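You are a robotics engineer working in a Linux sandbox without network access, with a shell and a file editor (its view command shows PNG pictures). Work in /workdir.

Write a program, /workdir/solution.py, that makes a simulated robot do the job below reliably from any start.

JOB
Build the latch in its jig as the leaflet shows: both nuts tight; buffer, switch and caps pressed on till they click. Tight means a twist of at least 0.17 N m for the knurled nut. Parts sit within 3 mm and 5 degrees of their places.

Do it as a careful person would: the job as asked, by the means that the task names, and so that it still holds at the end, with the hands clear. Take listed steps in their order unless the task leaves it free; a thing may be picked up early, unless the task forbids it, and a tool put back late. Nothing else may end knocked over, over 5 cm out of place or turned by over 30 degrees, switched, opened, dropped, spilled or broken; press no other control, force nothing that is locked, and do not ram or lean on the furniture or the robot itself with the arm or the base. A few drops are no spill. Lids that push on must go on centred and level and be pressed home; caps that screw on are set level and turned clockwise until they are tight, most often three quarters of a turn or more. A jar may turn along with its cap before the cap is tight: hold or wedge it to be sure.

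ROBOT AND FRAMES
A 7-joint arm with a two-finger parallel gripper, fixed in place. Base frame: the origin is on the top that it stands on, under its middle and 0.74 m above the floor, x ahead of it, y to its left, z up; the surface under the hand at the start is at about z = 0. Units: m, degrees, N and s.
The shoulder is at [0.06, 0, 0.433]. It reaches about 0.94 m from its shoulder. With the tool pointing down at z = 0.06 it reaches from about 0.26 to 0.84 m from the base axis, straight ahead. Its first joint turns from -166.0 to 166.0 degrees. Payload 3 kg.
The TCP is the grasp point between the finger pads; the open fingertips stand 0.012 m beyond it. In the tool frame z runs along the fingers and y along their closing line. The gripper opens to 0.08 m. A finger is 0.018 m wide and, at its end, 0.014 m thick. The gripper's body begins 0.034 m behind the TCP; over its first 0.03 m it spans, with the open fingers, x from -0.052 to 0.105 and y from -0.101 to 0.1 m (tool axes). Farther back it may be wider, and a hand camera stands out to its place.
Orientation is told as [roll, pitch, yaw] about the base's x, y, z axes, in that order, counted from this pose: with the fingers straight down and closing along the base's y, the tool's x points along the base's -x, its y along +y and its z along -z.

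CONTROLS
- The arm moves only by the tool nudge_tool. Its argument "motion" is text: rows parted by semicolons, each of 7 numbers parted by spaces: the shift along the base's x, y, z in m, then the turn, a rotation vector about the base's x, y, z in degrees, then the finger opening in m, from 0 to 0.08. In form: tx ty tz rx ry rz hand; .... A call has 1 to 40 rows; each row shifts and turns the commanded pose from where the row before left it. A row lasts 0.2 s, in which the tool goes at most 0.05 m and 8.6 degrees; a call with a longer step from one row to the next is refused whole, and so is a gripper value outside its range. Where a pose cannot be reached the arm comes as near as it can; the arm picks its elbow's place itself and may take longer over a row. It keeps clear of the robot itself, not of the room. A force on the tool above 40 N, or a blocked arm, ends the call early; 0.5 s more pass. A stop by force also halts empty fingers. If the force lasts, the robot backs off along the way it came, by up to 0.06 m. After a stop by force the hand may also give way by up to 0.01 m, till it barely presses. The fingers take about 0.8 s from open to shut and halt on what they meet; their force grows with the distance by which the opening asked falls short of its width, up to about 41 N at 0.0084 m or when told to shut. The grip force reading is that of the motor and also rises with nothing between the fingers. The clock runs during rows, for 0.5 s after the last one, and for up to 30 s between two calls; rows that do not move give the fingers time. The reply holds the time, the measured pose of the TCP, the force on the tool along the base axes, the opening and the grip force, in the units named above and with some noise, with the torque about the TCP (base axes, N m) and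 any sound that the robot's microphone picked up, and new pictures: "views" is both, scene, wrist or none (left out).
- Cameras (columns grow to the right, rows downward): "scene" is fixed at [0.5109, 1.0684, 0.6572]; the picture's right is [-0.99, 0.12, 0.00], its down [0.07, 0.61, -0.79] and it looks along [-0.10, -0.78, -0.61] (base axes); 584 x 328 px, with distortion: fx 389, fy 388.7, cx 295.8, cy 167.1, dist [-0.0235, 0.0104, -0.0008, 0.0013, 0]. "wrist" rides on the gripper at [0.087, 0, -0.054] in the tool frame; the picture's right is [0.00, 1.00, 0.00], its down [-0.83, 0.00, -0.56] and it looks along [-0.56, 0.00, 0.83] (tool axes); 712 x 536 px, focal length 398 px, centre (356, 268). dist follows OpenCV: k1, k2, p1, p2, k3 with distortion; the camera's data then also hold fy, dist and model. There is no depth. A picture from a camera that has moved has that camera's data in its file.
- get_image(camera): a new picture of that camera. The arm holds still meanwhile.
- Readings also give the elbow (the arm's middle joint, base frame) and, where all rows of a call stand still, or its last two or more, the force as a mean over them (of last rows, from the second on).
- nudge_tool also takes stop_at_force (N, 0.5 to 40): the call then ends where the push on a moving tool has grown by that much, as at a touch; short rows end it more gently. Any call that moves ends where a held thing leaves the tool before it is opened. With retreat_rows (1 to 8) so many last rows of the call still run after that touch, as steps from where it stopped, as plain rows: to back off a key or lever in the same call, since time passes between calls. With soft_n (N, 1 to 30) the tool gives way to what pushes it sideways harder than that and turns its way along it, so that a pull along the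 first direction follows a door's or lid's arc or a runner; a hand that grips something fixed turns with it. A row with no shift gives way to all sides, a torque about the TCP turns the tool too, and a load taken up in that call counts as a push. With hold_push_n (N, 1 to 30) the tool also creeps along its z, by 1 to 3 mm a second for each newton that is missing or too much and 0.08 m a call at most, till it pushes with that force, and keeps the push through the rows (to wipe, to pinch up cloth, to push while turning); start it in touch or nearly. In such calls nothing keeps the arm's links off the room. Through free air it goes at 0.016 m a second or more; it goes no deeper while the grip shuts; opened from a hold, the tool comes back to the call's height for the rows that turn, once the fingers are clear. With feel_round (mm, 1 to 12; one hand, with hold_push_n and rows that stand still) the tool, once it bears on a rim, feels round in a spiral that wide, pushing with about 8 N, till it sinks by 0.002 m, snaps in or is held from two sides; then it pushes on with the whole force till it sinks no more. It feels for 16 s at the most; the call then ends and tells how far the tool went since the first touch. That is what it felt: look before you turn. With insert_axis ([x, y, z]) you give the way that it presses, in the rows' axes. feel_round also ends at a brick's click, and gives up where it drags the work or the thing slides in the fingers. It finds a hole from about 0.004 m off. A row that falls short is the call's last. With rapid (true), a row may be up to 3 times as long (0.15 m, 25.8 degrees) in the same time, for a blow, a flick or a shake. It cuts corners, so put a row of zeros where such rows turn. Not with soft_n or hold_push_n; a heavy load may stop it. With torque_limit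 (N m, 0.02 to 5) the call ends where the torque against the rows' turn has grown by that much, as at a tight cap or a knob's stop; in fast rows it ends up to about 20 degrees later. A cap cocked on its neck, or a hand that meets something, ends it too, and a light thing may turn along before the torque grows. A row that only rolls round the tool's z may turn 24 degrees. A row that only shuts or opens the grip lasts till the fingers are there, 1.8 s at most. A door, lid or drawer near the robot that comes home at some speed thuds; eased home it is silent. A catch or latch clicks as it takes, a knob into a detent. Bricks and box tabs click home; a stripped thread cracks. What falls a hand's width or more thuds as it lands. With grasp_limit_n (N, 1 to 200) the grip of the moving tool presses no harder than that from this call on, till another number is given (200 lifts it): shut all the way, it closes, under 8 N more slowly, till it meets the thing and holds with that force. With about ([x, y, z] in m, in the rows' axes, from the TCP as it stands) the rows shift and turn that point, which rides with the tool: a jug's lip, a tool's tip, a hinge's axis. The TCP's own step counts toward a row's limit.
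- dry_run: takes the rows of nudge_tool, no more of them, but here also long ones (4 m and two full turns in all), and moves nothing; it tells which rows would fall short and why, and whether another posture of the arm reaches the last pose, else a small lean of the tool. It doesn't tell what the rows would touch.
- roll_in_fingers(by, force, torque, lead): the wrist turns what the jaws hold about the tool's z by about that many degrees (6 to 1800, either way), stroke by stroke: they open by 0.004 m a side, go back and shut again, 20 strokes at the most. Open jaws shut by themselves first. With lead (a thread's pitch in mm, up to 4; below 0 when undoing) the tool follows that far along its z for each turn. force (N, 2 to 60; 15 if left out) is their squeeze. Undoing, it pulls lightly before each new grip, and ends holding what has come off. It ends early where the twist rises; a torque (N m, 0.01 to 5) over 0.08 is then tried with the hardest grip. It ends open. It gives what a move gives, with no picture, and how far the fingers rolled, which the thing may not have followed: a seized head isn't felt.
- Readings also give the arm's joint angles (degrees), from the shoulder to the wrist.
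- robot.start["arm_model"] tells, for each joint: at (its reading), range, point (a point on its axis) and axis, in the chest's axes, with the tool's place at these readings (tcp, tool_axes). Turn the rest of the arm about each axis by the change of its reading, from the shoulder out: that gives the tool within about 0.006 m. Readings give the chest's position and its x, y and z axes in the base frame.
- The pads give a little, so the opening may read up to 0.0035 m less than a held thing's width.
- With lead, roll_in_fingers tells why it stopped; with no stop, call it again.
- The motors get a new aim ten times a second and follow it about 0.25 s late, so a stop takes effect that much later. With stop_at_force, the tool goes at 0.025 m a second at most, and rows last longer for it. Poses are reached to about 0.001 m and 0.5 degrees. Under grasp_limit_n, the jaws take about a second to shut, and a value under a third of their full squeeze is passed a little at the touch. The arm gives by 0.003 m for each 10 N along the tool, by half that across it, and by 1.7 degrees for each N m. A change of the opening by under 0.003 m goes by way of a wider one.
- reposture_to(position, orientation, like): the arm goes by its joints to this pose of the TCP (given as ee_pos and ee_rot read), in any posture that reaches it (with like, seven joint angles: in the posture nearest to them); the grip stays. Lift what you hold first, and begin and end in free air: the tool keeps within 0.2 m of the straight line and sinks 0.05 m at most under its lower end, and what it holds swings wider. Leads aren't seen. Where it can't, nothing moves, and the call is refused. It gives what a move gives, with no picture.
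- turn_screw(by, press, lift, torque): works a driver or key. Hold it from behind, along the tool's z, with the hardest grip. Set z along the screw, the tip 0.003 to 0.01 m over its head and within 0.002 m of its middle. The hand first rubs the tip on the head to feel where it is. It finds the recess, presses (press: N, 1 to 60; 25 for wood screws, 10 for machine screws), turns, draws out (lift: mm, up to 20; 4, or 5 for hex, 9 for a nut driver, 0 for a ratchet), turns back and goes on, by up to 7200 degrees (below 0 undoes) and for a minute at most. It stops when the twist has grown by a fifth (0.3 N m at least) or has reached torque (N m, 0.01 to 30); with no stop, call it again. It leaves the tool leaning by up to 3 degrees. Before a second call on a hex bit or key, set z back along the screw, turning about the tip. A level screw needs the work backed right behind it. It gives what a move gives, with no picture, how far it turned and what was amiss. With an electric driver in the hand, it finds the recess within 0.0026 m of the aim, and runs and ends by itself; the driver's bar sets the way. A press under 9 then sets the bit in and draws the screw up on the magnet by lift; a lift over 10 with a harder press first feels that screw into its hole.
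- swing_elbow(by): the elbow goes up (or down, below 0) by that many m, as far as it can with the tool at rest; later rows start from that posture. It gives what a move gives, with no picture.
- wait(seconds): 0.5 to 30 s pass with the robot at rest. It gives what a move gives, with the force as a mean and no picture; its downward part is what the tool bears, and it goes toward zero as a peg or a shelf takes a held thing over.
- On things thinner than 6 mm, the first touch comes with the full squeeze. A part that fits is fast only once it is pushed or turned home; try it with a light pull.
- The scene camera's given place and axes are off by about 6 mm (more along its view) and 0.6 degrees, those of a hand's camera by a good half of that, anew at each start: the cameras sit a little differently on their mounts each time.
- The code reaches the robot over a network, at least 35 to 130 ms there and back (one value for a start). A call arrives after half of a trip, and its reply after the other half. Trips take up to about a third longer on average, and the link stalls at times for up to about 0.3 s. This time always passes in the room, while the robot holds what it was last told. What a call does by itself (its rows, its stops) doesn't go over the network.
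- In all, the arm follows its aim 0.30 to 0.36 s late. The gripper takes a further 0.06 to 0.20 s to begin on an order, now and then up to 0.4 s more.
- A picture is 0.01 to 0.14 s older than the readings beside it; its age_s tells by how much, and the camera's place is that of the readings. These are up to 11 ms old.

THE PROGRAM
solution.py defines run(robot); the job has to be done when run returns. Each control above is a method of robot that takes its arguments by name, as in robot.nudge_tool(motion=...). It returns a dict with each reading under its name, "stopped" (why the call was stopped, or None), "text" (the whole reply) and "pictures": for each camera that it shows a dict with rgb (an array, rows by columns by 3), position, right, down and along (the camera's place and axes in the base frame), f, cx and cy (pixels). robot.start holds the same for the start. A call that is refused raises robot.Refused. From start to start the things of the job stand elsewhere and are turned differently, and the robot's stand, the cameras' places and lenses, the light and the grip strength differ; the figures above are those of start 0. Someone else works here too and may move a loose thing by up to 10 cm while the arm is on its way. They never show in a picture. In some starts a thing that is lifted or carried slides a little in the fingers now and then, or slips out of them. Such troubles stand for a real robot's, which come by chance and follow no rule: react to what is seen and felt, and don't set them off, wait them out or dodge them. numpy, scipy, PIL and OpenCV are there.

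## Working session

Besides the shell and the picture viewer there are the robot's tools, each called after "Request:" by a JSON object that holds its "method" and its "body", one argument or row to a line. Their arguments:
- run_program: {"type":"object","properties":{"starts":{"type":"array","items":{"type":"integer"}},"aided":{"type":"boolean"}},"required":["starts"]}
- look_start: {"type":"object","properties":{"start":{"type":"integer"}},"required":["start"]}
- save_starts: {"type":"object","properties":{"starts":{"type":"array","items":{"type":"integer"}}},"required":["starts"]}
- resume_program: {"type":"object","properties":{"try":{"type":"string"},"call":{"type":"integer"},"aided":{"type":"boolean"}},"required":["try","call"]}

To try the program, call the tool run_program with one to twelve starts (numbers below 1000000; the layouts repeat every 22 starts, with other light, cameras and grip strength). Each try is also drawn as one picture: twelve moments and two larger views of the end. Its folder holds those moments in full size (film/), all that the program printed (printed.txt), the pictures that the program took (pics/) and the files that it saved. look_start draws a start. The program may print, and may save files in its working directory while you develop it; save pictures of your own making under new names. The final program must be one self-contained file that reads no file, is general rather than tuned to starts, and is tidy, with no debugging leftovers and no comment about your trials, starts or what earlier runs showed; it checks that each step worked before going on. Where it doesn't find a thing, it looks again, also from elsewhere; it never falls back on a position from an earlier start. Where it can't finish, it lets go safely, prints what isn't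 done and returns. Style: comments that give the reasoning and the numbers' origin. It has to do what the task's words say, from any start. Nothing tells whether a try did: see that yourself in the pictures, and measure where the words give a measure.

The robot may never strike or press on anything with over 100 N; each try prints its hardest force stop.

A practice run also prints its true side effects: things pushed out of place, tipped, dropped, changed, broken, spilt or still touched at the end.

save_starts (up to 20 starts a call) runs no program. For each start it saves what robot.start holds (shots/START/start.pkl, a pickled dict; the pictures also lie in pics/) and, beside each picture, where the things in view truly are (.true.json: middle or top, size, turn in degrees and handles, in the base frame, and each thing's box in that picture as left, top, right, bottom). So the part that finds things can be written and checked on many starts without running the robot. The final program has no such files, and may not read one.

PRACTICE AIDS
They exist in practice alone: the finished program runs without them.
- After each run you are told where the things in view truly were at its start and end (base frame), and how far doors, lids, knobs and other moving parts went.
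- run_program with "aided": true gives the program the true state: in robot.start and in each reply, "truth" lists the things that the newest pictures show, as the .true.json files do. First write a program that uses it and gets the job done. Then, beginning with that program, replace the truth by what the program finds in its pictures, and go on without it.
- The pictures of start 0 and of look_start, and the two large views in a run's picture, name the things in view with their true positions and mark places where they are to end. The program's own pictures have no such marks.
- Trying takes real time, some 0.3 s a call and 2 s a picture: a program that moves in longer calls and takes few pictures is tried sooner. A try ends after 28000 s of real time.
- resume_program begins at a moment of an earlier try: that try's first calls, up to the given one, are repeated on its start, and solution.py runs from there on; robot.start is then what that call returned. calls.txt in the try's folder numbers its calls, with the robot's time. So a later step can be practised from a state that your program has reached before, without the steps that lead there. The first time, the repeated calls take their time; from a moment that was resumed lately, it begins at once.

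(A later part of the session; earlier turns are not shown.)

```bash
cd /workdir; cat src/a_geom.py src/b_shape.py src/c_kit.py
```

```text
import itertools
import math

import cv2
import numpy as np
from scipy.spatial import ConvexHull, cKDTree
from scipy.spatial.transform import Rotation

# Lengths are millimetres and angles degrees throughout; only the calls to the robot use metres.
# A pose is a 4 x 4 matrix. Heights count from the bench, which touch puts 0.4 mm over the base's origin.
ORIGIN = np.array([0.0, 0.0, 0.4])


def pose(x=0.0, y=0.0, z=0.0, yaw=0.0):
    c, s = math.cos(math.radians(yaw)), math.sin(math.radians(yaw))
    return np.array([[c, -s, 0, x], [s, c, 0, y], [0, 0, 1, z], [0, 0, 0, 1.0]])


def screw(shift=(0, 0, 0), turn=(0, 0, 0)):
    """The pose with this origin and this rotation vector."""
    T = np.eye(4)
    T[:3, :3] = cv2.Rodrigues(np.radians(np.asarray(turn, float)))[0]
    T[:3, 3] = shift
    return T


def inv(T):
    U = np.eye(4)
    U[:3, :3] = T[:3, :3].T
    U[:3, 3] = -T[:3, :3].T @ T[:3, 3]
    return U


def apply(T, points):
    return np.asarray(points, float) @ T[:3, :3].T + T[:3, 3]


def shifted(T, x=0.0, y=0.0, z=0.0):
    return pose(x, y, z) @ T


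def turn_between(A, B):
    """Rotation vector, in the outer frame's axes, that turns pose A into pose B."""
    return Rotation.from_matrix(B[:3, :3] @ A[:3, :3].T).as_rotvec(degrees=True)


def yaw_of(T):
    return math.degrees(math.atan2(T[1, 0] - T[0, 1], T[0, 0] + T[1, 1]))


def lean_of(T):
    return math.degrees(math.acos(np.clip(T[2, 2], -1, 1)))


def wrap(angle, period=360.0):
    return (angle + period / 2) % period - period / 2


def unit(v):
    v = np.asarray(v, float)
    return v / (np.linalg.norm(v, axis=-1, keepdims=True) + 1e-12)


def heading(angle):
    return np.array([math.cos(math.radians(angle)), math.sin(math.radians(angle)), 0.0])


def arc(x, y, r, start, end, n):
    a = np.radians(np.linspace(start, end, n))
    return list(zip(x + r * np.cos(a), y + r * np.sin(a)))


def hole(x, y, r):
    return arc(x, y, r, 360, 15, 24)


def rectangle(x0, y0, x1, y1):
    return [(x0, y0), (x1, y0), (x1, y1), (x0, y1)]
# ---------------------------------------------------------------------------------------------
# Shapes
# ---------------------------------------------------------------------------------------------

def edge_rows(points, tangent, normal_a, normal_b):
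    """Edge samples: place, direction and the normals of the two faces that meet there."""
    return np.hstack([np.broadcast_to(np.asarray(v, float), points.shape)
                      for v in (points, tangent, normal_a, normal_b)])


class Prism:
    """An outline (counter-clockwise) with holes (clockwise), drawn up from z0 to z1."""

    def __init__(self, z0, z1, *loops):
        self.z0, self.z1 = z0, z1
        self.loops = [np.array(loop, float) for loop in loops]

    def edges(self, step):
        rows = []
        for loop in self.loops:
            sides = np.roll(loop, -1, 0) - loop
            along = np.c_[unit(sides), np.zeros(len(loop))]
            out = np.cross(along, (0, 0, 1))
            for i, (corner, side) in enumerate(zip(loop, sides)):
                n = max(1, round(np.linalg.norm(side) / step))
                xy = corner + side * (np.arange(n)[:, None] + 0.5) / n
                rows.append(edge_rows(np.c_[xy, np.full(n, self.z1)], along[i], (0, 0, 1), out[i]))
                rows.append(edge_rows(np.c_[xy, np.full(n, self.z0)], along[i], (0, 0, -1), out[i]))
                z = np.arange(self.z0 + step, self.z1 - step / 2, step)
                if len(z) and along[i - 1] @ out[i] > 0:
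                    rows.append(edge_rows(np.c_[np.tile(corner, (len(z), 1)), z], (0, 0, 1), out[i - 1], out[i]))
        return np.vstack(rows)

    def faces(self):
        """Lists of loops that together cover the solid in any picture."""
        tops = [np.c_[loop, np.full(len(loop), self.z1)] for loop in self.loops]
        faces = [tops]
        for top in tops:
            foot = top - (0, 0, self.z1 - self.z0)
            faces += [[quad] for quad in np.stack([top, np.roll(top, 1, 0), np.roll(foot, 1, 0), foot], 1)]
        return faces

    def height(self, x, y):
        inside = np.zeros(x.shape, bool)
        for loop in self.loops:
            for (ax, ay), (bx, by) in zip(loop, np.roll(loop, -1, 0)):
                if ay != by:
                    inside ^= ((ay > y) != (by > y)) & (x < ax + (y - ay) * (bx - ax) / (by - ay))
        return inside * self.z1


class Turned:
    """A profile of (radius, z), from the foot's rim upward and then inward, spun about a vertical axis."""

    def __init__(self, x, y, *profile):
        self.centre = np.array([x, y, 0.0])
        self.profile = np.array(profile, float)

    def ring(self, n, phase=0.0):
        a = (np.arange(n) + phase) * 2 * np.pi / n
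        return np.c_[np.cos(a), np.sin(a), np.zeros(n)]

    def edges(self, step):
        up = np.array([0, 0, 1.0])
        runs = unit(np.diff(self.profile, axis=0))
        normals = [(0, -1)] + [(dz, -dr) for dr, dz in runs] + [(0, -1)]
        rows = []
        for (r, z), a, b in zip(self.profile, normals, normals[1:]):
            if r > 0:
                out = self.ring(max(12, round(2 * np.pi * r / step)))
                rows.append(edge_rows(self.centre + r * out + z * up, np.cross(up, out),
                                      a[0] * out + a[1] * up, b[0] * out + b[1] * up))
        out, before, after = self.ring(36), self.ring(36, -0.5), self.ring(36, 0.5)
        for (r0, z0), (r1, z1), (dr, dz) in zip(self.profile, self.profile[1:], runs):
            n = int((z1 - z0) / step)
            for s in (np.arange(n) + 0.5) / max(n, 1):
                rows.append(edge_rows(self.centre + (r0 + s * (r1 - r0)) * out + (z0 + s * (z1 - z0)) * up,
                                      dr * out + dz * up, dz * before - dr * up, dz * after - dr * up))
        return np.vstack(rows)

    def faces(self):
        rings = [self.centre + r * self.ring(16) + (0, 0, z) for r, z in self.profile]
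        return [[quad] for a, b in zip(rings, rings[1:])
                for quad in np.stack([a, np.roll(a, 1, 0), np.roll(b, 1, 0), b], 1)]

    def height(self, x, y):
        r = np.hypot(x - self.centre[0], y - self.centre[1])
        top = np.zeros(r.shape)
        for (r0, z0), (r1, z1) in zip(self.profile, self.profile[1:]):
            if r1 < r0:
                top = np.maximum(top, ((r <= r0) & (r >= r1)) * (z0 + (r - r0) * (z1 - z0) / (r1 - r0)))
        return top


class Shape:
    """A rigid thing with its foot at z = 0: edges to fit, faces to draw, a height map to hide and hit things."""
    CELL = 0.25

    def __init__(self, *solids, step=1.0, marks=(), creases=True):
        self.solids = solids
        rows = np.vstack([solid.edges(step) for solid in solids + tuple(marks)])
        self.points, self.tangent, self.normal_a, self.normal_b = np.hsplit(rows, 4)
        self.sharp = ((self.normal_a * self.normal_b).sum(1) < 0.75) & creases
        self.low, self.high = self.points.min(0), self.points.max(0)
        self.middle = (self.low + self.high) / 2
        self.radius = np.linalg.norm((self.points - self.middle)[:, :2], axis=1).max()
        self.size = np.linalg.norm(self.points - self.middle, axis=1).max()
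        self.corner = self.low[:2] - 1
        x, y = np.meshgrid(*[np.arange(a, b + 1, self.CELL) for a, b in zip(self.corner, self.high)])
        self.top = np.max([solid.height(x, y) for solid in solids], axis=0).astype(np.float32)
        self.area = (self.top > 0).sum() * self.CELL ** 2
        # Points on the edges and the tops, to keep the hand away from.
        tops = np.dstack([x, y, self.top])[::16, ::16].reshape(-1, 3)
        skin = np.vstack([self.points, tops[tops[:, 2] > 0]])
        self.skin = skin[np.unique(np.rint(skin / (1, 1, 3)), axis=0, return_index=True)[1]]
        faces = [face for solid in solids for face in solid.faces()]
        self.vertices = np.vstack([loop for face in faces for loop in face])
        self.hull = self.vertices[ConvexHull(self.vertices).vertices]
        ends = iter(np.cumsum([len(loop) for face in faces for loop in face]))
        self.faces = [[slice(end - len(loop), end) for loop, end in zip(face, ends)] for face in faces]

    def contains(self, points):
        ij = np.rint((points[..., :2] - self.corner) / self.CELL).astype(int)
        i = np.clip(ij[..., 0], 0, self.top.shape[1] - 1)
        j = np.clip(ij[..., 1], 0, self.top.shape[0] - 1)
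        return (points[..., 2] > 0) & (points[..., 2] < self.top[j, i])

    def hides(self, points, eye):
        """Which of these points (own frame) the shape hides from the eye."""
        way = unit(eye - points)
        way[np.abs(way) < 1e-6] = 1e-6
        a, b = (self.low - points) / way, (self.high - points) / way
        enter, leave = np.maximum(np.minimum(a, b).max(1), 0), np.maximum(a, b).min(1)
        hidden = np.zeros(len(points), bool)
        k = np.flatnonzero(leave > enter)
        if len(k):
            t = enter[k, None] + (leave - enter)[k, None] * np.linspace(0, 1, 40)
            hidden[k] = self.contains(points[k, None] + way[k, None] * t[..., None]).any(1)
        return hidden

    def seen_edges(self, eye):
        """Indices of the edge samples that show from the eye (own frame), and which are outlines."""
        sight = eye - self.points
        a, b = (self.normal_a * sight).sum(1) > 0, (self.normal_b * sight).sum(1) > 0
        k = np.flatnonzero((a != b) | (a & self.sharp))
        # Lift the samples off the surface so that the height map's cells do not hide them.
        lifted = self.points[k] + 0.45 * unit(self.normal_a[k] + self.normal_b[k]) + 0.3 * unit(sight[k])
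        k = k[~self.hides(lifted, eye)]
        return k, (a != b)[k]
# ---------------------------------------------------------------------------------------------
# The kit. Sizes are measured from calibrated close views of the parts and by touch, to about 0.2 mm.
# The jig's frame is the leaflet's "from above" picture: x to the right, y away from the label,
# origin on the bench under the jig's middle. A part's own frame is parallel to it when assembled.
# ---------------------------------------------------------------------------------------------

DECK = 20.0                                    # top of the jig
SHEET = 3.0                                    # thickness of both plates and of the lever
DOWELS = [(-45, 19), (57, 15)]                 # locate the back plate on the jig
STRIKER = (-4, -12)
STUDS = [(-61, 9), (60, -13)]
PIVOTS = [(-28, 2), (30, 6)]
BUFFER_PIN = (-4, 17)
SWITCH_PINS = [(-62, -17), (-50, -17)]
PAWL_PIN = (-13, -16)                          # from the pawl's pivot
LEVER_ANGLE = 50.9                             # the line from the pawl's pin through its pivot
LABEL = (-45, -50.15, 45, -37.15)


def pin(x, y, r, z0, z1, chamfer):
    return Turned(x, y, (r, z0), (r, z1 - chamfer), (r - chamfer, z1), (0, z1))


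def tube(r, bore, height):
    """Its edges are rounded, so its outlines lie a little inside the true ends."""
    return Turned(0, 0, (r, 0.2), (r, height - 0.3), (bore, height - 0.3), (bore, 0.2))


def along_lever(points):
    return [tuple(p[:2]) for p in apply(pose(yaw=LEVER_ANGLE), [(x, y, 0) for x, y in points])]


PLATE = (arc(66.8, -22.8, 6, -90, 0, 4) + arc(66.8, 22.8, 6, 0, 90, 4) + arc(-66.8, 22.8, 6, 90, 180, 4)
         + arc(-66.8, -22.8, 6, 180, 270, 4) + [(-15.8, -28.8), (-10.8, -20.8)] + arc(*STRIKER, 6.8, 180, 0, 9)
         + [(2.8, -20.8), (7.8, -28.8)])
CLAW = [(-13.5, -0.2), (-11.6, -9.1), (-2.9, -18.6), (6.3, -25.8), (16.2, -28.8), (35.9, -28.6), (37.7, -25.9),
        (37.9, -20.2), (22.1, -20.2), (18.9, -18.1), (17.5, -13.8), (18.7, -9.9), (21.7, -7.7), (33.0, -7.2),
        (34.6, -5.2), (32.0, 0.8), (17.9, 5.8), (8.8, 11.9), (0.0, 13.8), (-8.8, 9.7)]
PAWL = arc(0, 0, 11.75, 0, 160, 10) + [(-18.1, -13.3), (-26.7, -13.3), (-26.9, -16.6), (-21.9, -21.8),
                                       (-11.2, -21.7), (8.9, -8.1), (15.9, -9.7), (17.7, -4.0)]
LEVER = along_lever(arc(-20.6, 0, 6.2, 98, 262, 9) + arc(0, 0, 9.2, 262, 273, 2)
                    + arc(40.1, 0, 6.9, 273, 447, 9) + arc(0, 0, 9.2, 87, 98, 2))

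# The jig's edges are rounded, so only its outlines count, and those lie 0.3 mm inside the block.
JIG = Shape(Prism(0.3, DECK - 0.3, rectangle(-104.5, -51.55, 104.5, 51.55)), pin(*STRIKER, 4.95, DECK, 37, 1.7),
            *[pin(*p, 3.95, DECK, 29, 1.7) for p in DOWELS],
            marks=[Prism(DECK + 0.35, DECK + 0.4, rectangle(*LABEL))], step=1.5, creases=False)
BOLTS = Shape(*[Turned(x, y, (7.5, DECK), (7.5, DECK + 1.5), (5.8, DECK + 1.5), (5.8, DECK + 7), (0, DECK + 7))
                for x in (-92, 92) for y in (-39, 39)], step=1.5)

# The leaflet is an A3 card (420 mm wide) that leans back on a prop; its frame lies in the middle
# of its lower edge, with y towards the prop.
LEAFLET_WIDTH, LEAFLET_HEIGHT, LEAFLET_LEAN, LEAFLET_DEPTH = 420.0, 268.0, 25.0, 195.0


class Grip:
    """Where the pads take a part, in its own frame."""

    def __init__(self, x, y, angle, width, tip, early=0.0, aside=0.0):
        self.place = np.array([x, y, 0.0])
        self.angle = angle       # of the closing line; None on something round
        self.width = width
        self.tip = tip           # height of the fingertips over the part's foot
        self.early = early       # how far above its seat it may be let go if the fingers lack room
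        self.aside = aside       # how far from the pads' middle it is held


class Kind:
    def __init__(self, name, count, colour, period, shape, grips, spare_grips=(), dark=None, reversible=False):
        self.name, self.count, self.colour, self.shape = name, count, colour, shape
        self.dark = dark                       # tells the two plates apart, which share an outline
        self.period = period                   # degrees after which it looks the same; 0 if round
        self.reversible = reversible           # whether it is the same upside down
        self.grips = list(grips)               # leave room for the fingers in the latch
        self.spare_grips = list(spare_grips)   # only for moving it to a better spot on the bench


BACK = Kind("back plate", 1, "grey", 360, Shape(
    Prism(0, SHEET, PLATE, *[hole(*p, 4.75) for p in DOWELS]), Prism(SHEET, 20.8, rectangle(-35.7, 26.3, 45.6, 28.8)),
    *[pin(*p, 2.9, SHEET, 37.2, 1.0) for p in STUDS],
    pin(*PIVOTS[0], 2.95, SHEET, 34.3, 1.2), pin(*PIVOTS[1], 2.95, SHEET, 37.2, 1.2),
    *[pin(*p, 2.4, SHEET, 10.8, 0.6) for p in SWITCH_PINS + [BUFFER_PIN]], step=1.3),
    [Grip(12, 27.55, 90, SHEET, 5)],
    [Grip(*p, None, 6, 15) for p in PIVOTS], dark=True)
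SWITCH = Kind("sensor switch", 1, "blue", 180, Shape(
    Prism(0.1, 15.9, rectangle(-11.8, -6.3, 11.8, 6.3)),
    *[Prism(15.9, 18.7, rectangle(x - 2, -0.4, x + 2, 0.4)) for x in (-7, 0, 7)], step=0.7),
    [Grip(0, 0, 0, 24, 3)], [Grip(0, 0, 90, 12.6, 3)])
# At the buffer's place a finger only just fits between the plate's wall and the left pivot, off centre.
BUFFER = Kind("rubber buffer", 1, "red", 0,
              Shape(Turned(0, 0, (6.95, 0.3), (6.95, 12.6), (5.45, 15.1), (0, 15.1)), step=0.7),
              [Grip(0, 0, None, 14, 6.5, aside=side) for side in (1.6, -1.6)])
BUSH = Kind("flanged bush", 2, "brass", 0, Shape(
    Turned(0, 0, (10, 0), (10, 2), (6.5, 2), (6.5, 18.5), (5.55, 19.5), (3.3, 19.5), (3.3, 0)), step=0.7),
    [Grip(0, 0, None, 13, 8, early=8)])
# Only the claw's long diagonal leaves room for the fingers, and one of them then stands over a dowel:
# the claw is let go just above its seat, by when it is well on its bush and round the striker.
FORK = Kind("forked claw", 1, "grey", 360, Shape(Prism(0, 8.8, CLAW, hole(0, 0, 7.05))),
            [Grip(13.7, -9.2, 141, 58.8, 2, early=6)],
            [Grip(*place, 2) for place in ((13, -10, 65, 34.6), (10.6, -3, 174, 48.4), (12.7, -12.6, 12, 46),
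                                           (19.3, -13, 48, 37.5), (-2.5, -0.2, 60, 32.3), (28.8, -13.1, 84, 33.4),
                                           (1.1, -9.8, 108, 45.6), (14.9, -6.7, 156, 57.2))])
CATCH = Kind("pawl", 1, "brass", 360, Shape(Prism(0, 8.8, PAWL, hole(0, 0, 7.05)), pin(*PAWL_PIN, 2.45, 8.8, 27, 1.1)),
             [Grip(*PAWL_PIN, None, 5, 14)],
             [Grip(-4.4, -10.6, 36, 43.5, 2), Grip(4.2, 0.1, 108, 25.9, 2), Grip(-8.2, -7.3, 132, 23.1, 2)])
SPRING = Kind("coil spring", 2, "brass", 0, Shape(tube(9.45, 7.1, 8.8), step=0.7),
              [Grip(0, 0, None, 19, 2, early=5)], reversible=True)
SLEEVE = Kind("spacer sleeve", 2, "grey", 0, Shape(tube(7, 3.3, 19.8), step=0.7),
              [Grip(0, 0, None, 14, 9)], reversible=True)
COVER = Kind("cover plate", 1, "grey", 360, Shape(
    Prism(0, SHEET, PLATE, *[hole(*p, 3.95) for p in STUDS + PIVOTS], hole(*np.add(PIVOTS[1], PAWL_PIN), 5.85)),
    Prism(SHEET, 20, rectangle(-22, 26.5, 17.8, 28.8)), step=1.3),
    [Grip(-2, 27.65, 90, SHEET, 5)], [Grip(-2, 27.65, 0, 40, 5)], dark=False)
# A nut is held by its upper half, so that the turning fingers pass over the left pivot.
NUT = Kind("knurled nut", 2, "grey", 0, Shape(
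    Turned(0, 0, (8, 0), (8, 5), (12, 5), (12, 14.9), (3.5, 14.9), (3.5, 0)), step=0.8),
    [Grip(0, 0, None, 24, 9)])
RELEASE = Kind("release lever", 1, "red", 360, Shape(
    Prism(0, SHEET, LEVER, hole(0, 0, 3.85), hole(*PAWL_PIN, 3.4)),
    Prism(SHEET, 20.5, along_lever(rectangle(29.6, -1.3, 44.4, 1.3)))),
    [Grip(*along_lever([(37, 0)])[0], LEVER_ANGLE + 90, SHEET, 5)],
    [Grip(*along_lever([(37, 0)])[0], LEVER_ANGLE, 15, 5)])
CAP = Kind("push cap", 2, "orange", 0,
           Shape(Turned(0, 0, (7.95, 0.3), (7.95, 11.5), (5.9, 14.5), (0, 14.5)), step=0.7), [Grip(0, 0, None, 16, 4)])
KINDS = [BACK, SWITCH, BUFFER, BUSH, FORK, CATCH, SPRING, SLEEVE, COVER, NUT, RELEASE, CAP]
```

```bash
cd /workdir; cat src/d_hand.py src/e_view.py src/f_find.py
```

```text
# ---------------------------------------------------------------------------------------------
# The hand, as boxes in the tool frame (z along the fingers). The fingers and the first 30 mm of
# the body follow the data sheet; the rest is measured from scene pictures.
# ---------------------------------------------------------------------------------------------

FINGERTIP = 12.0          # how far the fingertips stand beyond the TCP
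WIDEST = 80.0
DOWN = np.diag([-1.0, 1.0, -1.0, 1.0])      # the tool at roll, pitch and yaw 0
BODY = [((-22, -101, -60), (22, 101, -34)), ((-28, -101, -113), (28, 101, -60)),
        ((-52, -18, -83), (-28, 18, -44)),                                  # electronics box
        ((74, -15, -86), (110, 15, -47)), ((28, -12, -104), (84, 12, -68)),     # camera and its arm
        ((-48, -48, -260), (48, 48, -113)), ((-25, -94, -155), (25, 0, -113))]  # flange and guiding grip
# A finger is a tip block and a bar that slants outward from it: (inner y, outer y, upper z, lower z).
FINGER = [(0, 14.3, -6, FINGERTIP), (8, 18, -11, -6), (11, 21.5, -17, -11), (14, 26, -24, -17), (18, 30, -34, -24)]


def finger_boxes(opening):
    w = opening / 2
    return np.array([((-9, min(side * (w + a), side * (w + b)), top), (9, max(side * (w + a), side * (w + b)), bottom))
                     for a, b, top, bottom in FINGER for side in (1, -1)])


def hand_boxes(opening):
    return np.vstack([finger_boxes(opening), BODY])


def corners_of(boxes):
    return boxes[..., list(itertools.product((0, 1), repeat=3)), (0, 1, 2)]


def behind_boxes(points, eye, boxes):
    """Which points any of these boxes (same frame) hides from the eye."""
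    way = eye - points
    way[np.abs(way) < 1e-6] = 1e-6
    t = (boxes[:, :, None] - points) / way
    return (np.maximum(t.min(1).max(2), 0) < np.minimum(t.max(1).min(2), 1)).any(0)
# ---------------------------------------------------------------------------------------------
# Pictures
# ---------------------------------------------------------------------------------------------

# Colours as (log R/G, log B/G) less the green bench's, which takes out the light and the camera's
# cast. They are the medians of the kit's parts under many lights; black counts as grey.
PALETTE = [("bench", 0.0, 0.0), ("grey", 0.19, 0.16), ("grey", 0.26, 0.05), ("brass", 0.31, -0.35),
           ("brass", 0.40, -0.75), ("orange", 0.90, -0.60), ("red", 1.0, 0.03), ("blue", -0.19, 0.62)]


def camera_pose(picture):
    T = np.eye(4)
    T[:3, :3] = Rotation.from_matrix(np.array([picture[k] for k in ("right", "down", "along")]).T).as_matrix()
    T[:3, 3] = np.asarray(picture["position"]) * 1000 - ORIGIN
    return T


class Thing:
    """A part at a pose, with how well it matched the picture (0 to 1) and how closely it was seen (pixels a mm)."""

    def __init__(self, kind, at, score=1.0, detail=0.0):
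        self.kind, self.at, self.score, self.detail = kind, at, score, detail

    @property
    def middle(self):
        return apply(self.at, self.kind.shape.middle)

    @property
    def corners(self):
        return apply(self.at, self.kind.shape.hull)

    @property
    def stands(self):
        """Whether it stands upright on the bench."""
        return lean_of(self.at) < 1 and abs(self.at[2, 3]) < 0.5

    @property
    def trust(self):
        return self.score * min(self.detail, 2.0) ** 0.5

    @property
    def certain(self):
        return self.score > 0.62 and self.detail > 0.85

    def overlaps(self, other):
        small, large = sorted((self, other), key=lambda thing: thing.kind.shape.radius)
        spots = np.vstack([apply(large.at, large.kind.shape.skin), large.middle])
        return np.linalg.norm((spots - small.middle)[:, :2], axis=1).min() < 6

    def matches(self, other):
        """Whether this is the same place, within the error of a distant view."""
        turn = wrap(yaw_of(inv(self.at) @ other.at), self.kind.period) if self.kind.period else 0
        return np.linalg.norm(self.middle - other.middle) < 4 and abs(turn) < 6


class View:
    """A picture and the pinhole camera that took it; for the wrist camera also the hand's pose and opening."""

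    def __init__(self, picture, camera, tool=None, opening=WIDEST):
        self.camera, self.tool, self.opening = camera, tool, opening
        self.f, self.centre = picture["f"], np.array([picture["cx"], picture["cy"]])
        self.rgb = np.ascontiguousarray(picture["rgb"])
        if picture.get("dist") is not None:
            pinhole = np.array([[self.f, 0, self.centre[0]], [0, self.f, self.centre[1]], [0, 0, 1]])
            lens = pinhole.copy()
            lens[1, 1] = picture.get("fy", self.f)
            self.rgb = cv2.undistort(self.rgb, lens, np.asarray(picture["dist"], float), None, pinhole)
        self.size = np.array(self.rgb.shape[1::-1])
        self.smooth = cv2.GaussianBlur(self.rgb.astype(np.float32), (0, 0), 0.7)
        self.blind = np.zeros(self.rgb.shape[:2], np.uint8)      # pixels that say nothing about the bench
        if tool is not None:
            for box in finger_boxes(opening):
                self.mask(apply(tool, corners_of(box + [[-1.5], [1.5]])))
        self.colours, self.light = {}, None

    @property
    def eye(self):
        return self.camera[:3, 3]

    def project(self, points):
        local = apply(inv(self.camera), points)
        return local[..., :2] / np.maximum(local[..., 2:], 5) * self.f + self.centre

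    def scale(self, point):
        """Pixels to the millimetre at this point."""
        return self.f / max((point - self.eye) @ self.camera[:3, 2], 5)

    def inside(self, pixels, border=3):
        return ((pixels > border) & (pixels < self.size - 1 - border)).all(-1)

    def on_level(self, pixels, z):
        """Where these pixels' rays meet the level z."""
        pixels = np.asarray(pixels, float)
        ray = np.concatenate([(pixels - self.centre) / self.f, np.ones_like(pixels[..., :1])], -1)
        ray = ray @ self.camera[:3, :3].T
        return self.eye + ray * (z - self.eye[2]) / np.minimum(ray[..., 2:], -0.02)

    def sample(self, image, pixels, mode=cv2.INTER_LINEAR):
        return cv2.remap(image, pixels.astype(np.float32), None, mode, borderMode=cv2.BORDER_REPLICATE)

    def mask(self, corners):
        """Blinds the view where the convex body with these corners shows."""
        local = apply(inv(self.camera), corners)
        front, back = local[local[:, 2] > 10], local[local[:, 2] <= 10]
        cuts = [a + (b - a) * (a[2] - 10) / (a[2] - b[2]) for a in front for b in back]
        if len(front):
            pixels = self.project(apply(self.camera, np.vstack([front] + cuts)))
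            cv2.fillConvexPoly(self.blind, cv2.convexHull(np.rint(pixels).astype(np.int32)), 1)

    def silhouette(self, shape, at, corner=(0, 0), size=None, zoom=1.0):
        """The pixels that a thing covers, in a window of the picture (by default the whole)."""
        pixels = (self.project(apply(at, shape.vertices)) - corner + 0.5) * zoom - 0.5
        pixels = np.rint(np.clip(pixels, -1e4, 1e4) * 8).astype(np.int32)
        image = np.zeros(tuple(self.size if size is None else size)[::-1], np.uint8)
        for face in shape.faces:
            cv2.fillPoly(image, [pixels[loop] for loop in face], 1, cv2.LINE_8, 3)
        return image

    def sort_colours(self, bench=None):
        """Sorts the pixels into the palette's colours. Returns the bench's colour, which is taken
        from the picture itself unless that shows too little of it."""
        logs = np.log(cv2.GaussianBlur(self.smooth, (0, 0), 0.5) + 4)
        tint = np.dstack([logs[..., 0] - logs[..., 1], logs[..., 2] - logs[..., 1], logs.mean(2)])
        green = tint[::3, ::3][self.blind[::3, ::3] == 0]
        if bench is None:
            green = green[(green[:, :2].sum(1) < -0.2) & (green[:, 0] < -0.04) & (green[:, 0] > -0.5)]
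        else:
            green = green[np.linalg.norm(green[:, :2] - bench[:2], axis=1) < 0.1]
        if len(green) > 2000 or bench is None:
            bench = np.median(green, axis=0) if len(green) else np.zeros(3)
        tint -= bench.astype(np.float32)
        nearest = np.argmin([(tint[..., 0] - u) ** 2 + (tint[..., 1] - v) ** 2 for _, u, v in PALETTE], axis=0)
        for name in {name for name, _, _ in PALETTE}:
            self.colours[name] = np.isin(nearest, [i for i, entry in enumerate(PALETTE) if entry[0] == name])
        self.light = tint[..., 2]
        return bench

    def edges_of(self, shape, at, screens):
        """Points and directions of the thing's edges that show, and which of them are outlines."""
        k, outline = shape.seen_edges(apply(inv(at), self.eye))
        points = apply(at, shape.points[k])
        seen = self.inside(self.project(points))
        if self.tool is not None:
            back = inv(self.tool)
            seen &= ~behind_boxes(apply(back, points), apply(back, self.eye), finger_boxes(self.opening))
        for other_shape, other_at in screens:
            back = inv(other_at)
            seen[seen] = ~other_shape.hides(apply(back, points[seen] + 0.8 * unit(self.eye - points[seen])),
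                                            apply(back, self.eye))
        return k[seen], outline[seen]

    def directions(self, shape, at, k):
        """The way these edge samples run in the picture."""
        points = apply(at, shape.points[k])
        return unit(self.project(points + 0.1 * shape.tangent[k] @ at[:3, :3].T) - self.project(points))

    def gradients(self):
        """For each pixel, the factors of xx, xy and yy that give the squared steepness across an edge running along (x, y)."""
        dx, dy = (cv2.Sobel(self.smooth, -1, *order, scale=0.125) for order in ((1, 0), (0, 1)))
        return np.dstack([(dy * dy).sum(2), -2 * (dx * dy).sum(2), (dx * dx).sum(2)])

    def edge_offsets(self, pixels, normals, reach):
        """Distance along each normal to the steepest change of colour within reach, and its steepness."""
        steps = np.arange(-reach - 1, reach + 1.01, 0.5)
        profile = self.sample(self.smooth, pixels[:, None] + normals[:, None] * steps[:, None])
        slope, steps = np.linalg.norm(profile[:, 2:] - profile[:, :-2], axis=2), steps[1:-1]
        k = np.argmax((slope * np.exp(-0.5 * (steps / reach) ** 2))[:, 1:-1], axis=1) + 1
        a, b, c = (slope[np.arange(len(k)), k + d] for d in (-1, 0, 1))
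        return steps[k] + 0.5 * np.clip(0.5 * (a - c) / np.minimum(a - 2 * b + c, -1e-6), -1, 1), b

    def edge_scores(self, shape, at, poses, screens=()):
        """How well the thing's edges lie on the picture's (0 to 1) at each of many poses near this one."""
        k, _ = self.edges_of(shape, at, screens)
        if len(k) < 8:
            return np.zeros(len(poses))
        k = k[::math.ceil(len(k) / 200)]
        along, tensor = self.directions(shape, at, k), self.gradients()
        across = np.c_[along[:, 0] ** 2, along[:, 0] * along[:, 1], along[:, 1] ** 2].astype(np.float32)
        scores = []
        for part in np.array_split(poses, math.ceil(len(poses) / 4000)):
            pixels = self.project(shape.points[k] @ part[:, :3, :3].transpose(0, 2, 1) + part[:, None, :3, 3])
            steepness = np.sqrt(np.maximum((self.sample(tensor, pixels) * across).sum(2), 0))
            scores.append((steepness / (steepness + 2 * Fit.STEEP)).mean(1))
        return np.concatenate(scores)


class Fit:
    """Moves a shape until its edges lie on the edges in the views (robust Gauss-Newton).

    slack is how far it may be expected to shift (mm) and turn (degrees) along the axes of `frame`;
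    with mount_slack the camera's place on the hand is estimated along with it. Afterwards `at` is
    the pose and `support` the share of the visible outline that has an edge within a pixel."""
    STEEP = 5.0       # grey levels a pixel: above the cameras' grain

    def __init__(self, views, shape, at, slack, frame=None, reaches=(6, 4, 2.5, 2, 2), screens=(), mount_slack=None):
        frame = pose(*apply(at, shape.middle)) if frame is None else frame
        local, cameras = inv(frame) @ at, [view.camera for view in views]
        prior = 1 / np.square(np.r_[slack, [0] * 6 if mount_slack is None else mount_slack] + 1e-4)
        state = np.zeros(12)
        self.at, self.mount, self.support, self.count = at, np.eye(4), 0.0, 0
        for reach in reaches:
            found = [self.measure(view, shape, frame, state, reach, screens) for view in views]
            slopes, offsets, steep, outline = (np.concatenate(column) for column in zip(*found))
            if steep.sum() < 8:
                self.support = 0.0
                return
            self.support, self.count = np.mean((steep & (np.abs(offsets) < 1))[outline]), outline.sum()
            slopes, offsets, step = slopes[steep], offsets[steep], np.zeros(12)
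            for _ in range(4):
                # Neighbouring samples share their errors, hence the low weight of each.
                weight = 0.5 / (1 + ((offsets - slopes @ step) / max(0.4, reach / 3)) ** 2)
                step = np.linalg.solve(slopes.T @ (slopes * weight[:, None]) + np.diag(prior),
                                       slopes.T @ (offsets * weight) - prior * state)
            state += step
            self.at = frame @ screw(state[:3], state[3:6]) @ local
            self.mount = screw(state[6:9], state[9:])
            for view, camera in zip(views, cameras):
                view.camera = camera @ self.mount

    def measure(self, view, shape, frame, state, reach, screens):
        k, outline = view.edges_of(shape, self.at, screens)
        if not len(k):
            return np.zeros((0, 12)), np.zeros(0), np.zeros(0, bool), np.zeros(0, bool)
        points = apply(self.at, shape.points[k])
        pixels = view.project(points)
        normals = view.directions(shape, self.at, k)[:, ::-1] * (1, -1)
        offsets, steepness = view.edge_offsets(pixels, normals, reach)
        seen = apply(inv(view.camera), points)
        gain = np.c_[normals, -(normals * seen[:, :2]).sum(1) / seen[:, 2]] * view.f / seen[:, 2:]
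        framed = gain @ view.camera[:3, :3].T @ frame[:3, :3]
        lever = apply(inv(frame), points) - state[:3]
        slopes = np.hstack([framed, np.radians(np.cross(lever, framed)), -gain, -np.radians(np.cross(seen, gain))])
        return slopes, offsets, steepness > self.STEEP, outline
# ---------------------------------------------------------------------------------------------
# Finding things
# ---------------------------------------------------------------------------------------------

FLAT = (10, 10, 0, 0, 0, 20)        # slack of a thing that stands on the bench
RIM = 3.0                           # width of the band round a silhouette that should be of another colour


def window(image, corner, size):
    shift = np.array([[1, 0, -corner[0]], [0, 1, -corner[1]]], float)
    return cv2.warpAffine(image.astype(np.float32), shift, tuple(int(n) for n in size), flags=cv2.INTER_NEAREST)


def spread(image, width):
    return cv2.dilate(image, cv2.getStructuringElement(cv2.MORPH_ELLIPSE, (2 * width + 1,) * 2))


def rim_of(body, width):
    return spread(body, width) - body


def agreement(view, shape, at, colour):
    """The share of a thing's silhouette that has this colour less the share of the rim round it that
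    has it too, not counting blind pixels; and the share of the silhouette that is in sight."""
    width = max(2, round(RIM * view.scale(apply(at, shape.middle))))
    pixels = np.clip(view.project(apply(at, shape.vertices)), -view.size, 2 * view.size)
    corner = np.floor(pixels.min(0)).astype(int) - width - 1
    size = np.ceil(pixels.max(0)).astype(int) + width + 2 - corner
    body = view.silhouette(shape, at, corner, size)
    seen, colour = window(1 - view.blind, corner, size), window(colour, corner, size)
    inner, outer = body * seen, rim_of(body, width) * seen
    return ((colour * inner).sum() / max(inner.sum(), 1) - (colour * outer).sum() / max(outer.sum(), 1),
            inner.sum() / max(body.sum(), 1))


def share_of(view, thing, colour):
    """The share of a thing's silhouette that has this colour, and the share that is in sight."""
    if not view.inside(view.project(thing.middle)) or view.scale(thing.middle) < 0.7:
        return 0.0, 0.0
    body = view.silhouette(thing.kind.shape, thing.at)
    seen = body > view.blind
    return (colour[seen].mean() if seen.any() else 0.0), seen.sum() / max(body.sum(), 1)


def find_jig(view):
    """The jig by its yellow label, or None. The label tells which side is the front."""
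    best, best_score = None, 0.5
    _, labels = cv2.connectedComponents(view.colours["brass"].astype(np.uint8))
    for i in np.flatnonzero(np.bincount(labels.ravel())[1:] > 20) + 1:
        points = view.on_level(np.argwhere(labels == i)[:, ::-1], DECK)[:, :2]
        middle = points.mean(0)
        spread, axes = np.linalg.eigh(np.cov(points.T))
        width, length = np.sqrt(12 * np.abs(spread))
        if not (60 < length < 120 and width < 35 and 250 < np.linalg.norm(middle) < 850):
            continue
        for way in (axes[:, 1], -axes[:, 1]):
            at = pose(*middle, 0, math.degrees(math.atan2(way[1], way[0]))) @ pose(0, -(LABEL[1] + LABEL[3]) / 2)
            scale = view.scale(at[:3, 3])
            at = Fit([view], JIG, at, FLAT, reaches=[max(2, round(r * scale)) for r in (10, 8, 5, 3, 2, 1)]).at
            score = agreement(view, JIG, at, view.colours["grey"] | view.colours["brass"])[0]
            if score > best_score:
                best, best_score = at, score
    return best


def find_leaflet(view, jig):
    """The leaflet behind the jig, or None: in a plan of the bench its lower edge is a line as long
    as the card, with pale paper behind it and bench before it and beyond its ends."""
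    cell, half = 2.0, int(LEAFLET_WIDTH / 4)
    x, y = np.meshgrid(np.arange(-500, 500, cell), np.arange(60, 400, cell))
    paper = (view.light > 0.15) & ~view.colours["bench"]
    contrast = (paper.astype(np.float32) - view.colours["bench"]) * (view.blind == 0)
    pattern = -np.ones((6, 2 * half + 24), np.float32)
    pattern[3:, 12:-12] = 1
    best, best_score = None, 0.55
    for yaw in np.arange(-24, 24.1, 1.0):
        frame = jig @ pose(yaw=yaw)
        pixels = view.project(apply(frame, np.dstack([x, y, 0 * x])))
        plan = view.sample(contrast, pixels) * view.inside(pixels)
        _, score, _, (i, j) = cv2.minMaxLoc(cv2.matchTemplate(plan.astype(np.float32), pattern, cv2.TM_CCORR))
        if score / pattern.size > best_score:
            best, best_score = frame @ pose(x[j, i] + (half + 11.5) * cell, y[j, i] + 2.5 * cell), score / pattern.size
    return best


def settle(view, kind, at, coarse=2.5, least_in_sight=0.5):
    """Fits a thing that stands within about `coarse` mm of this pose, and scores it by colour and edges."""
    scale = view.scale(apply(at, kind.shape.middle))
    reaches = [max(1.5, round(r * scale)) for r in (coarse, 0.7 * coarse, 0.4 * coarse, 0.5, 0.5)]
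    fit = Fit([view], kind.shape, at, FLAT[:5] + (FLAT[5] if kind.period else 0,), reaches=reaches)
    colour, in_sight = agreement(view, kind.shape, fit.at, view.colours[kind.colour])
    if in_sight < least_in_sight:
        return Thing(kind, fit.at, 0.0)
    score = (2 * colour + fit.support) / 3
    if kind.dark is not None:
        # Glare may lighten most of the black plate, but its darkest fifth stays far below the bench.
        light = view.light[view.silhouette(kind.shape, fit.at) > view.blind]
        score -= 0.15 * (len(light) == 0 or (np.percentile(light, 20) < -0.35) != kind.dark)
    return Thing(kind, fit.at, score, scale * in_sight ** 2)


def match_silhouette(view, kind, blob, corner, size):
    """Poses at which a kind's silhouette covers this blob well and leaves a rim free round it."""
    shape = kind.shape
    place = view.on_level(corner + size / 2, shape.middle[2])
    scale = view.scale(place)
    zoom = min(1.0, 22 / (shape.radius * scale))
    half = np.full(2, round((math.hypot(shape.radius, shape.middle[2]) * 1.3 + RIM) * scale))
    spare = half + 2
    seen, colour = (cv2.resize(window(image, corner - spare, size + 2 * spare), None, fx=zoom, fy=zoom,
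                               interpolation=cv2.INTER_AREA) for image in (1 - view.blind, blob))
    origin = view.project(place) - half
    best = []
    for yaw in np.arange(0, max(kind.period, 1), 7.5):
        at = pose(*place[:2], 0, yaw) @ pose(*-shape.middle[:2])
        body = view.silhouette(shape, at, origin, np.rint(2 * half * zoom).astype(int), zoom)
        rim = rim_of(body, max(1, round(RIM * scale * zoom)))
        # A blind pixel counts as half a match.
        weights = body / np.float32(body.sum() + 1) - rim / np.float32(rim.sum() + 1)
        scores = cv2.matchTemplate(colour + 0.5 * (1 - seen), weights.astype(np.float32), cv2.TM_CCORR)
        for _ in range(1 if kind.period else 2):
            _, score, _, peak = cv2.minMaxLoc(scores)
            middle = view.on_level(corner - spare + np.array(peak) / zoom + half, shape.middle[2])
            best.append((score, shifted(at, *(middle - place))))
            cv2.circle(scores, peak, round(1.4 * shape.radius * scale * zoom), -1, -1)
    best.sort(key=lambda entry: -entry[0])
    # The runner-up is tried as well: for a plate, that is the one turned about the other way.
    other = [entry for entry in best[1:] if not kind.period or abs(wrap(yaw_of(inv(best[0][1]) @ entry[1]), kind.period)) > 40]
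    return [at for score, at in best[:1] + other[:1] if score > 0.3]


def find_things(view, kinds):
    """The things of these kinds that stand on the open bench in a view."""
    candidates = []
    for colour in sorted({kind.colour for kind in kinds}):
        mask = cv2.morphologyEx((view.colours[colour] & (view.blind == 0)).astype(np.uint8), cv2.MORPH_OPEN, np.ones((2, 2)))
        count, _, boxes, middles = cv2.connectedComponentsWithStats(cv2.dilate(mask, np.ones((3, 3))))
        for i in range(1, count):
            scale = view.scale(view.on_level(middles[i], 5))
            extent, area = np.linalg.norm(boxes[i, 2:4]) / scale, boxes[i, 4] / scale ** 2
            for kind in kinds:
                if (kind.colour == colour and scale > 0.7 and extent > 1.2 * kind.shape.radius
                        and area > 0.3 * kind.shape.area):
                    candidates += [settle(view, kind, at) for at in
                                   match_silhouette(view, kind, view.colours[colour] & (view.blind == 0), boxes[i, :2], boxes[i, 2:4])]
    found, taken = [], np.zeros_like(view.blind)
    # Where two explanations overlap the better wins, and the larger if they are about as good.
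    for thing in sorted(candidates, key=lambda thing: -thing.score - 0.002 * thing.kind.shape.radius):
        body = view.silhouette(thing.kind.shape, thing.at)
        if thing.score > 0.5 and (body & taken).sum() < 0.4 * body.sum():
            found.append(thing)
            taken |= body
    return found
```

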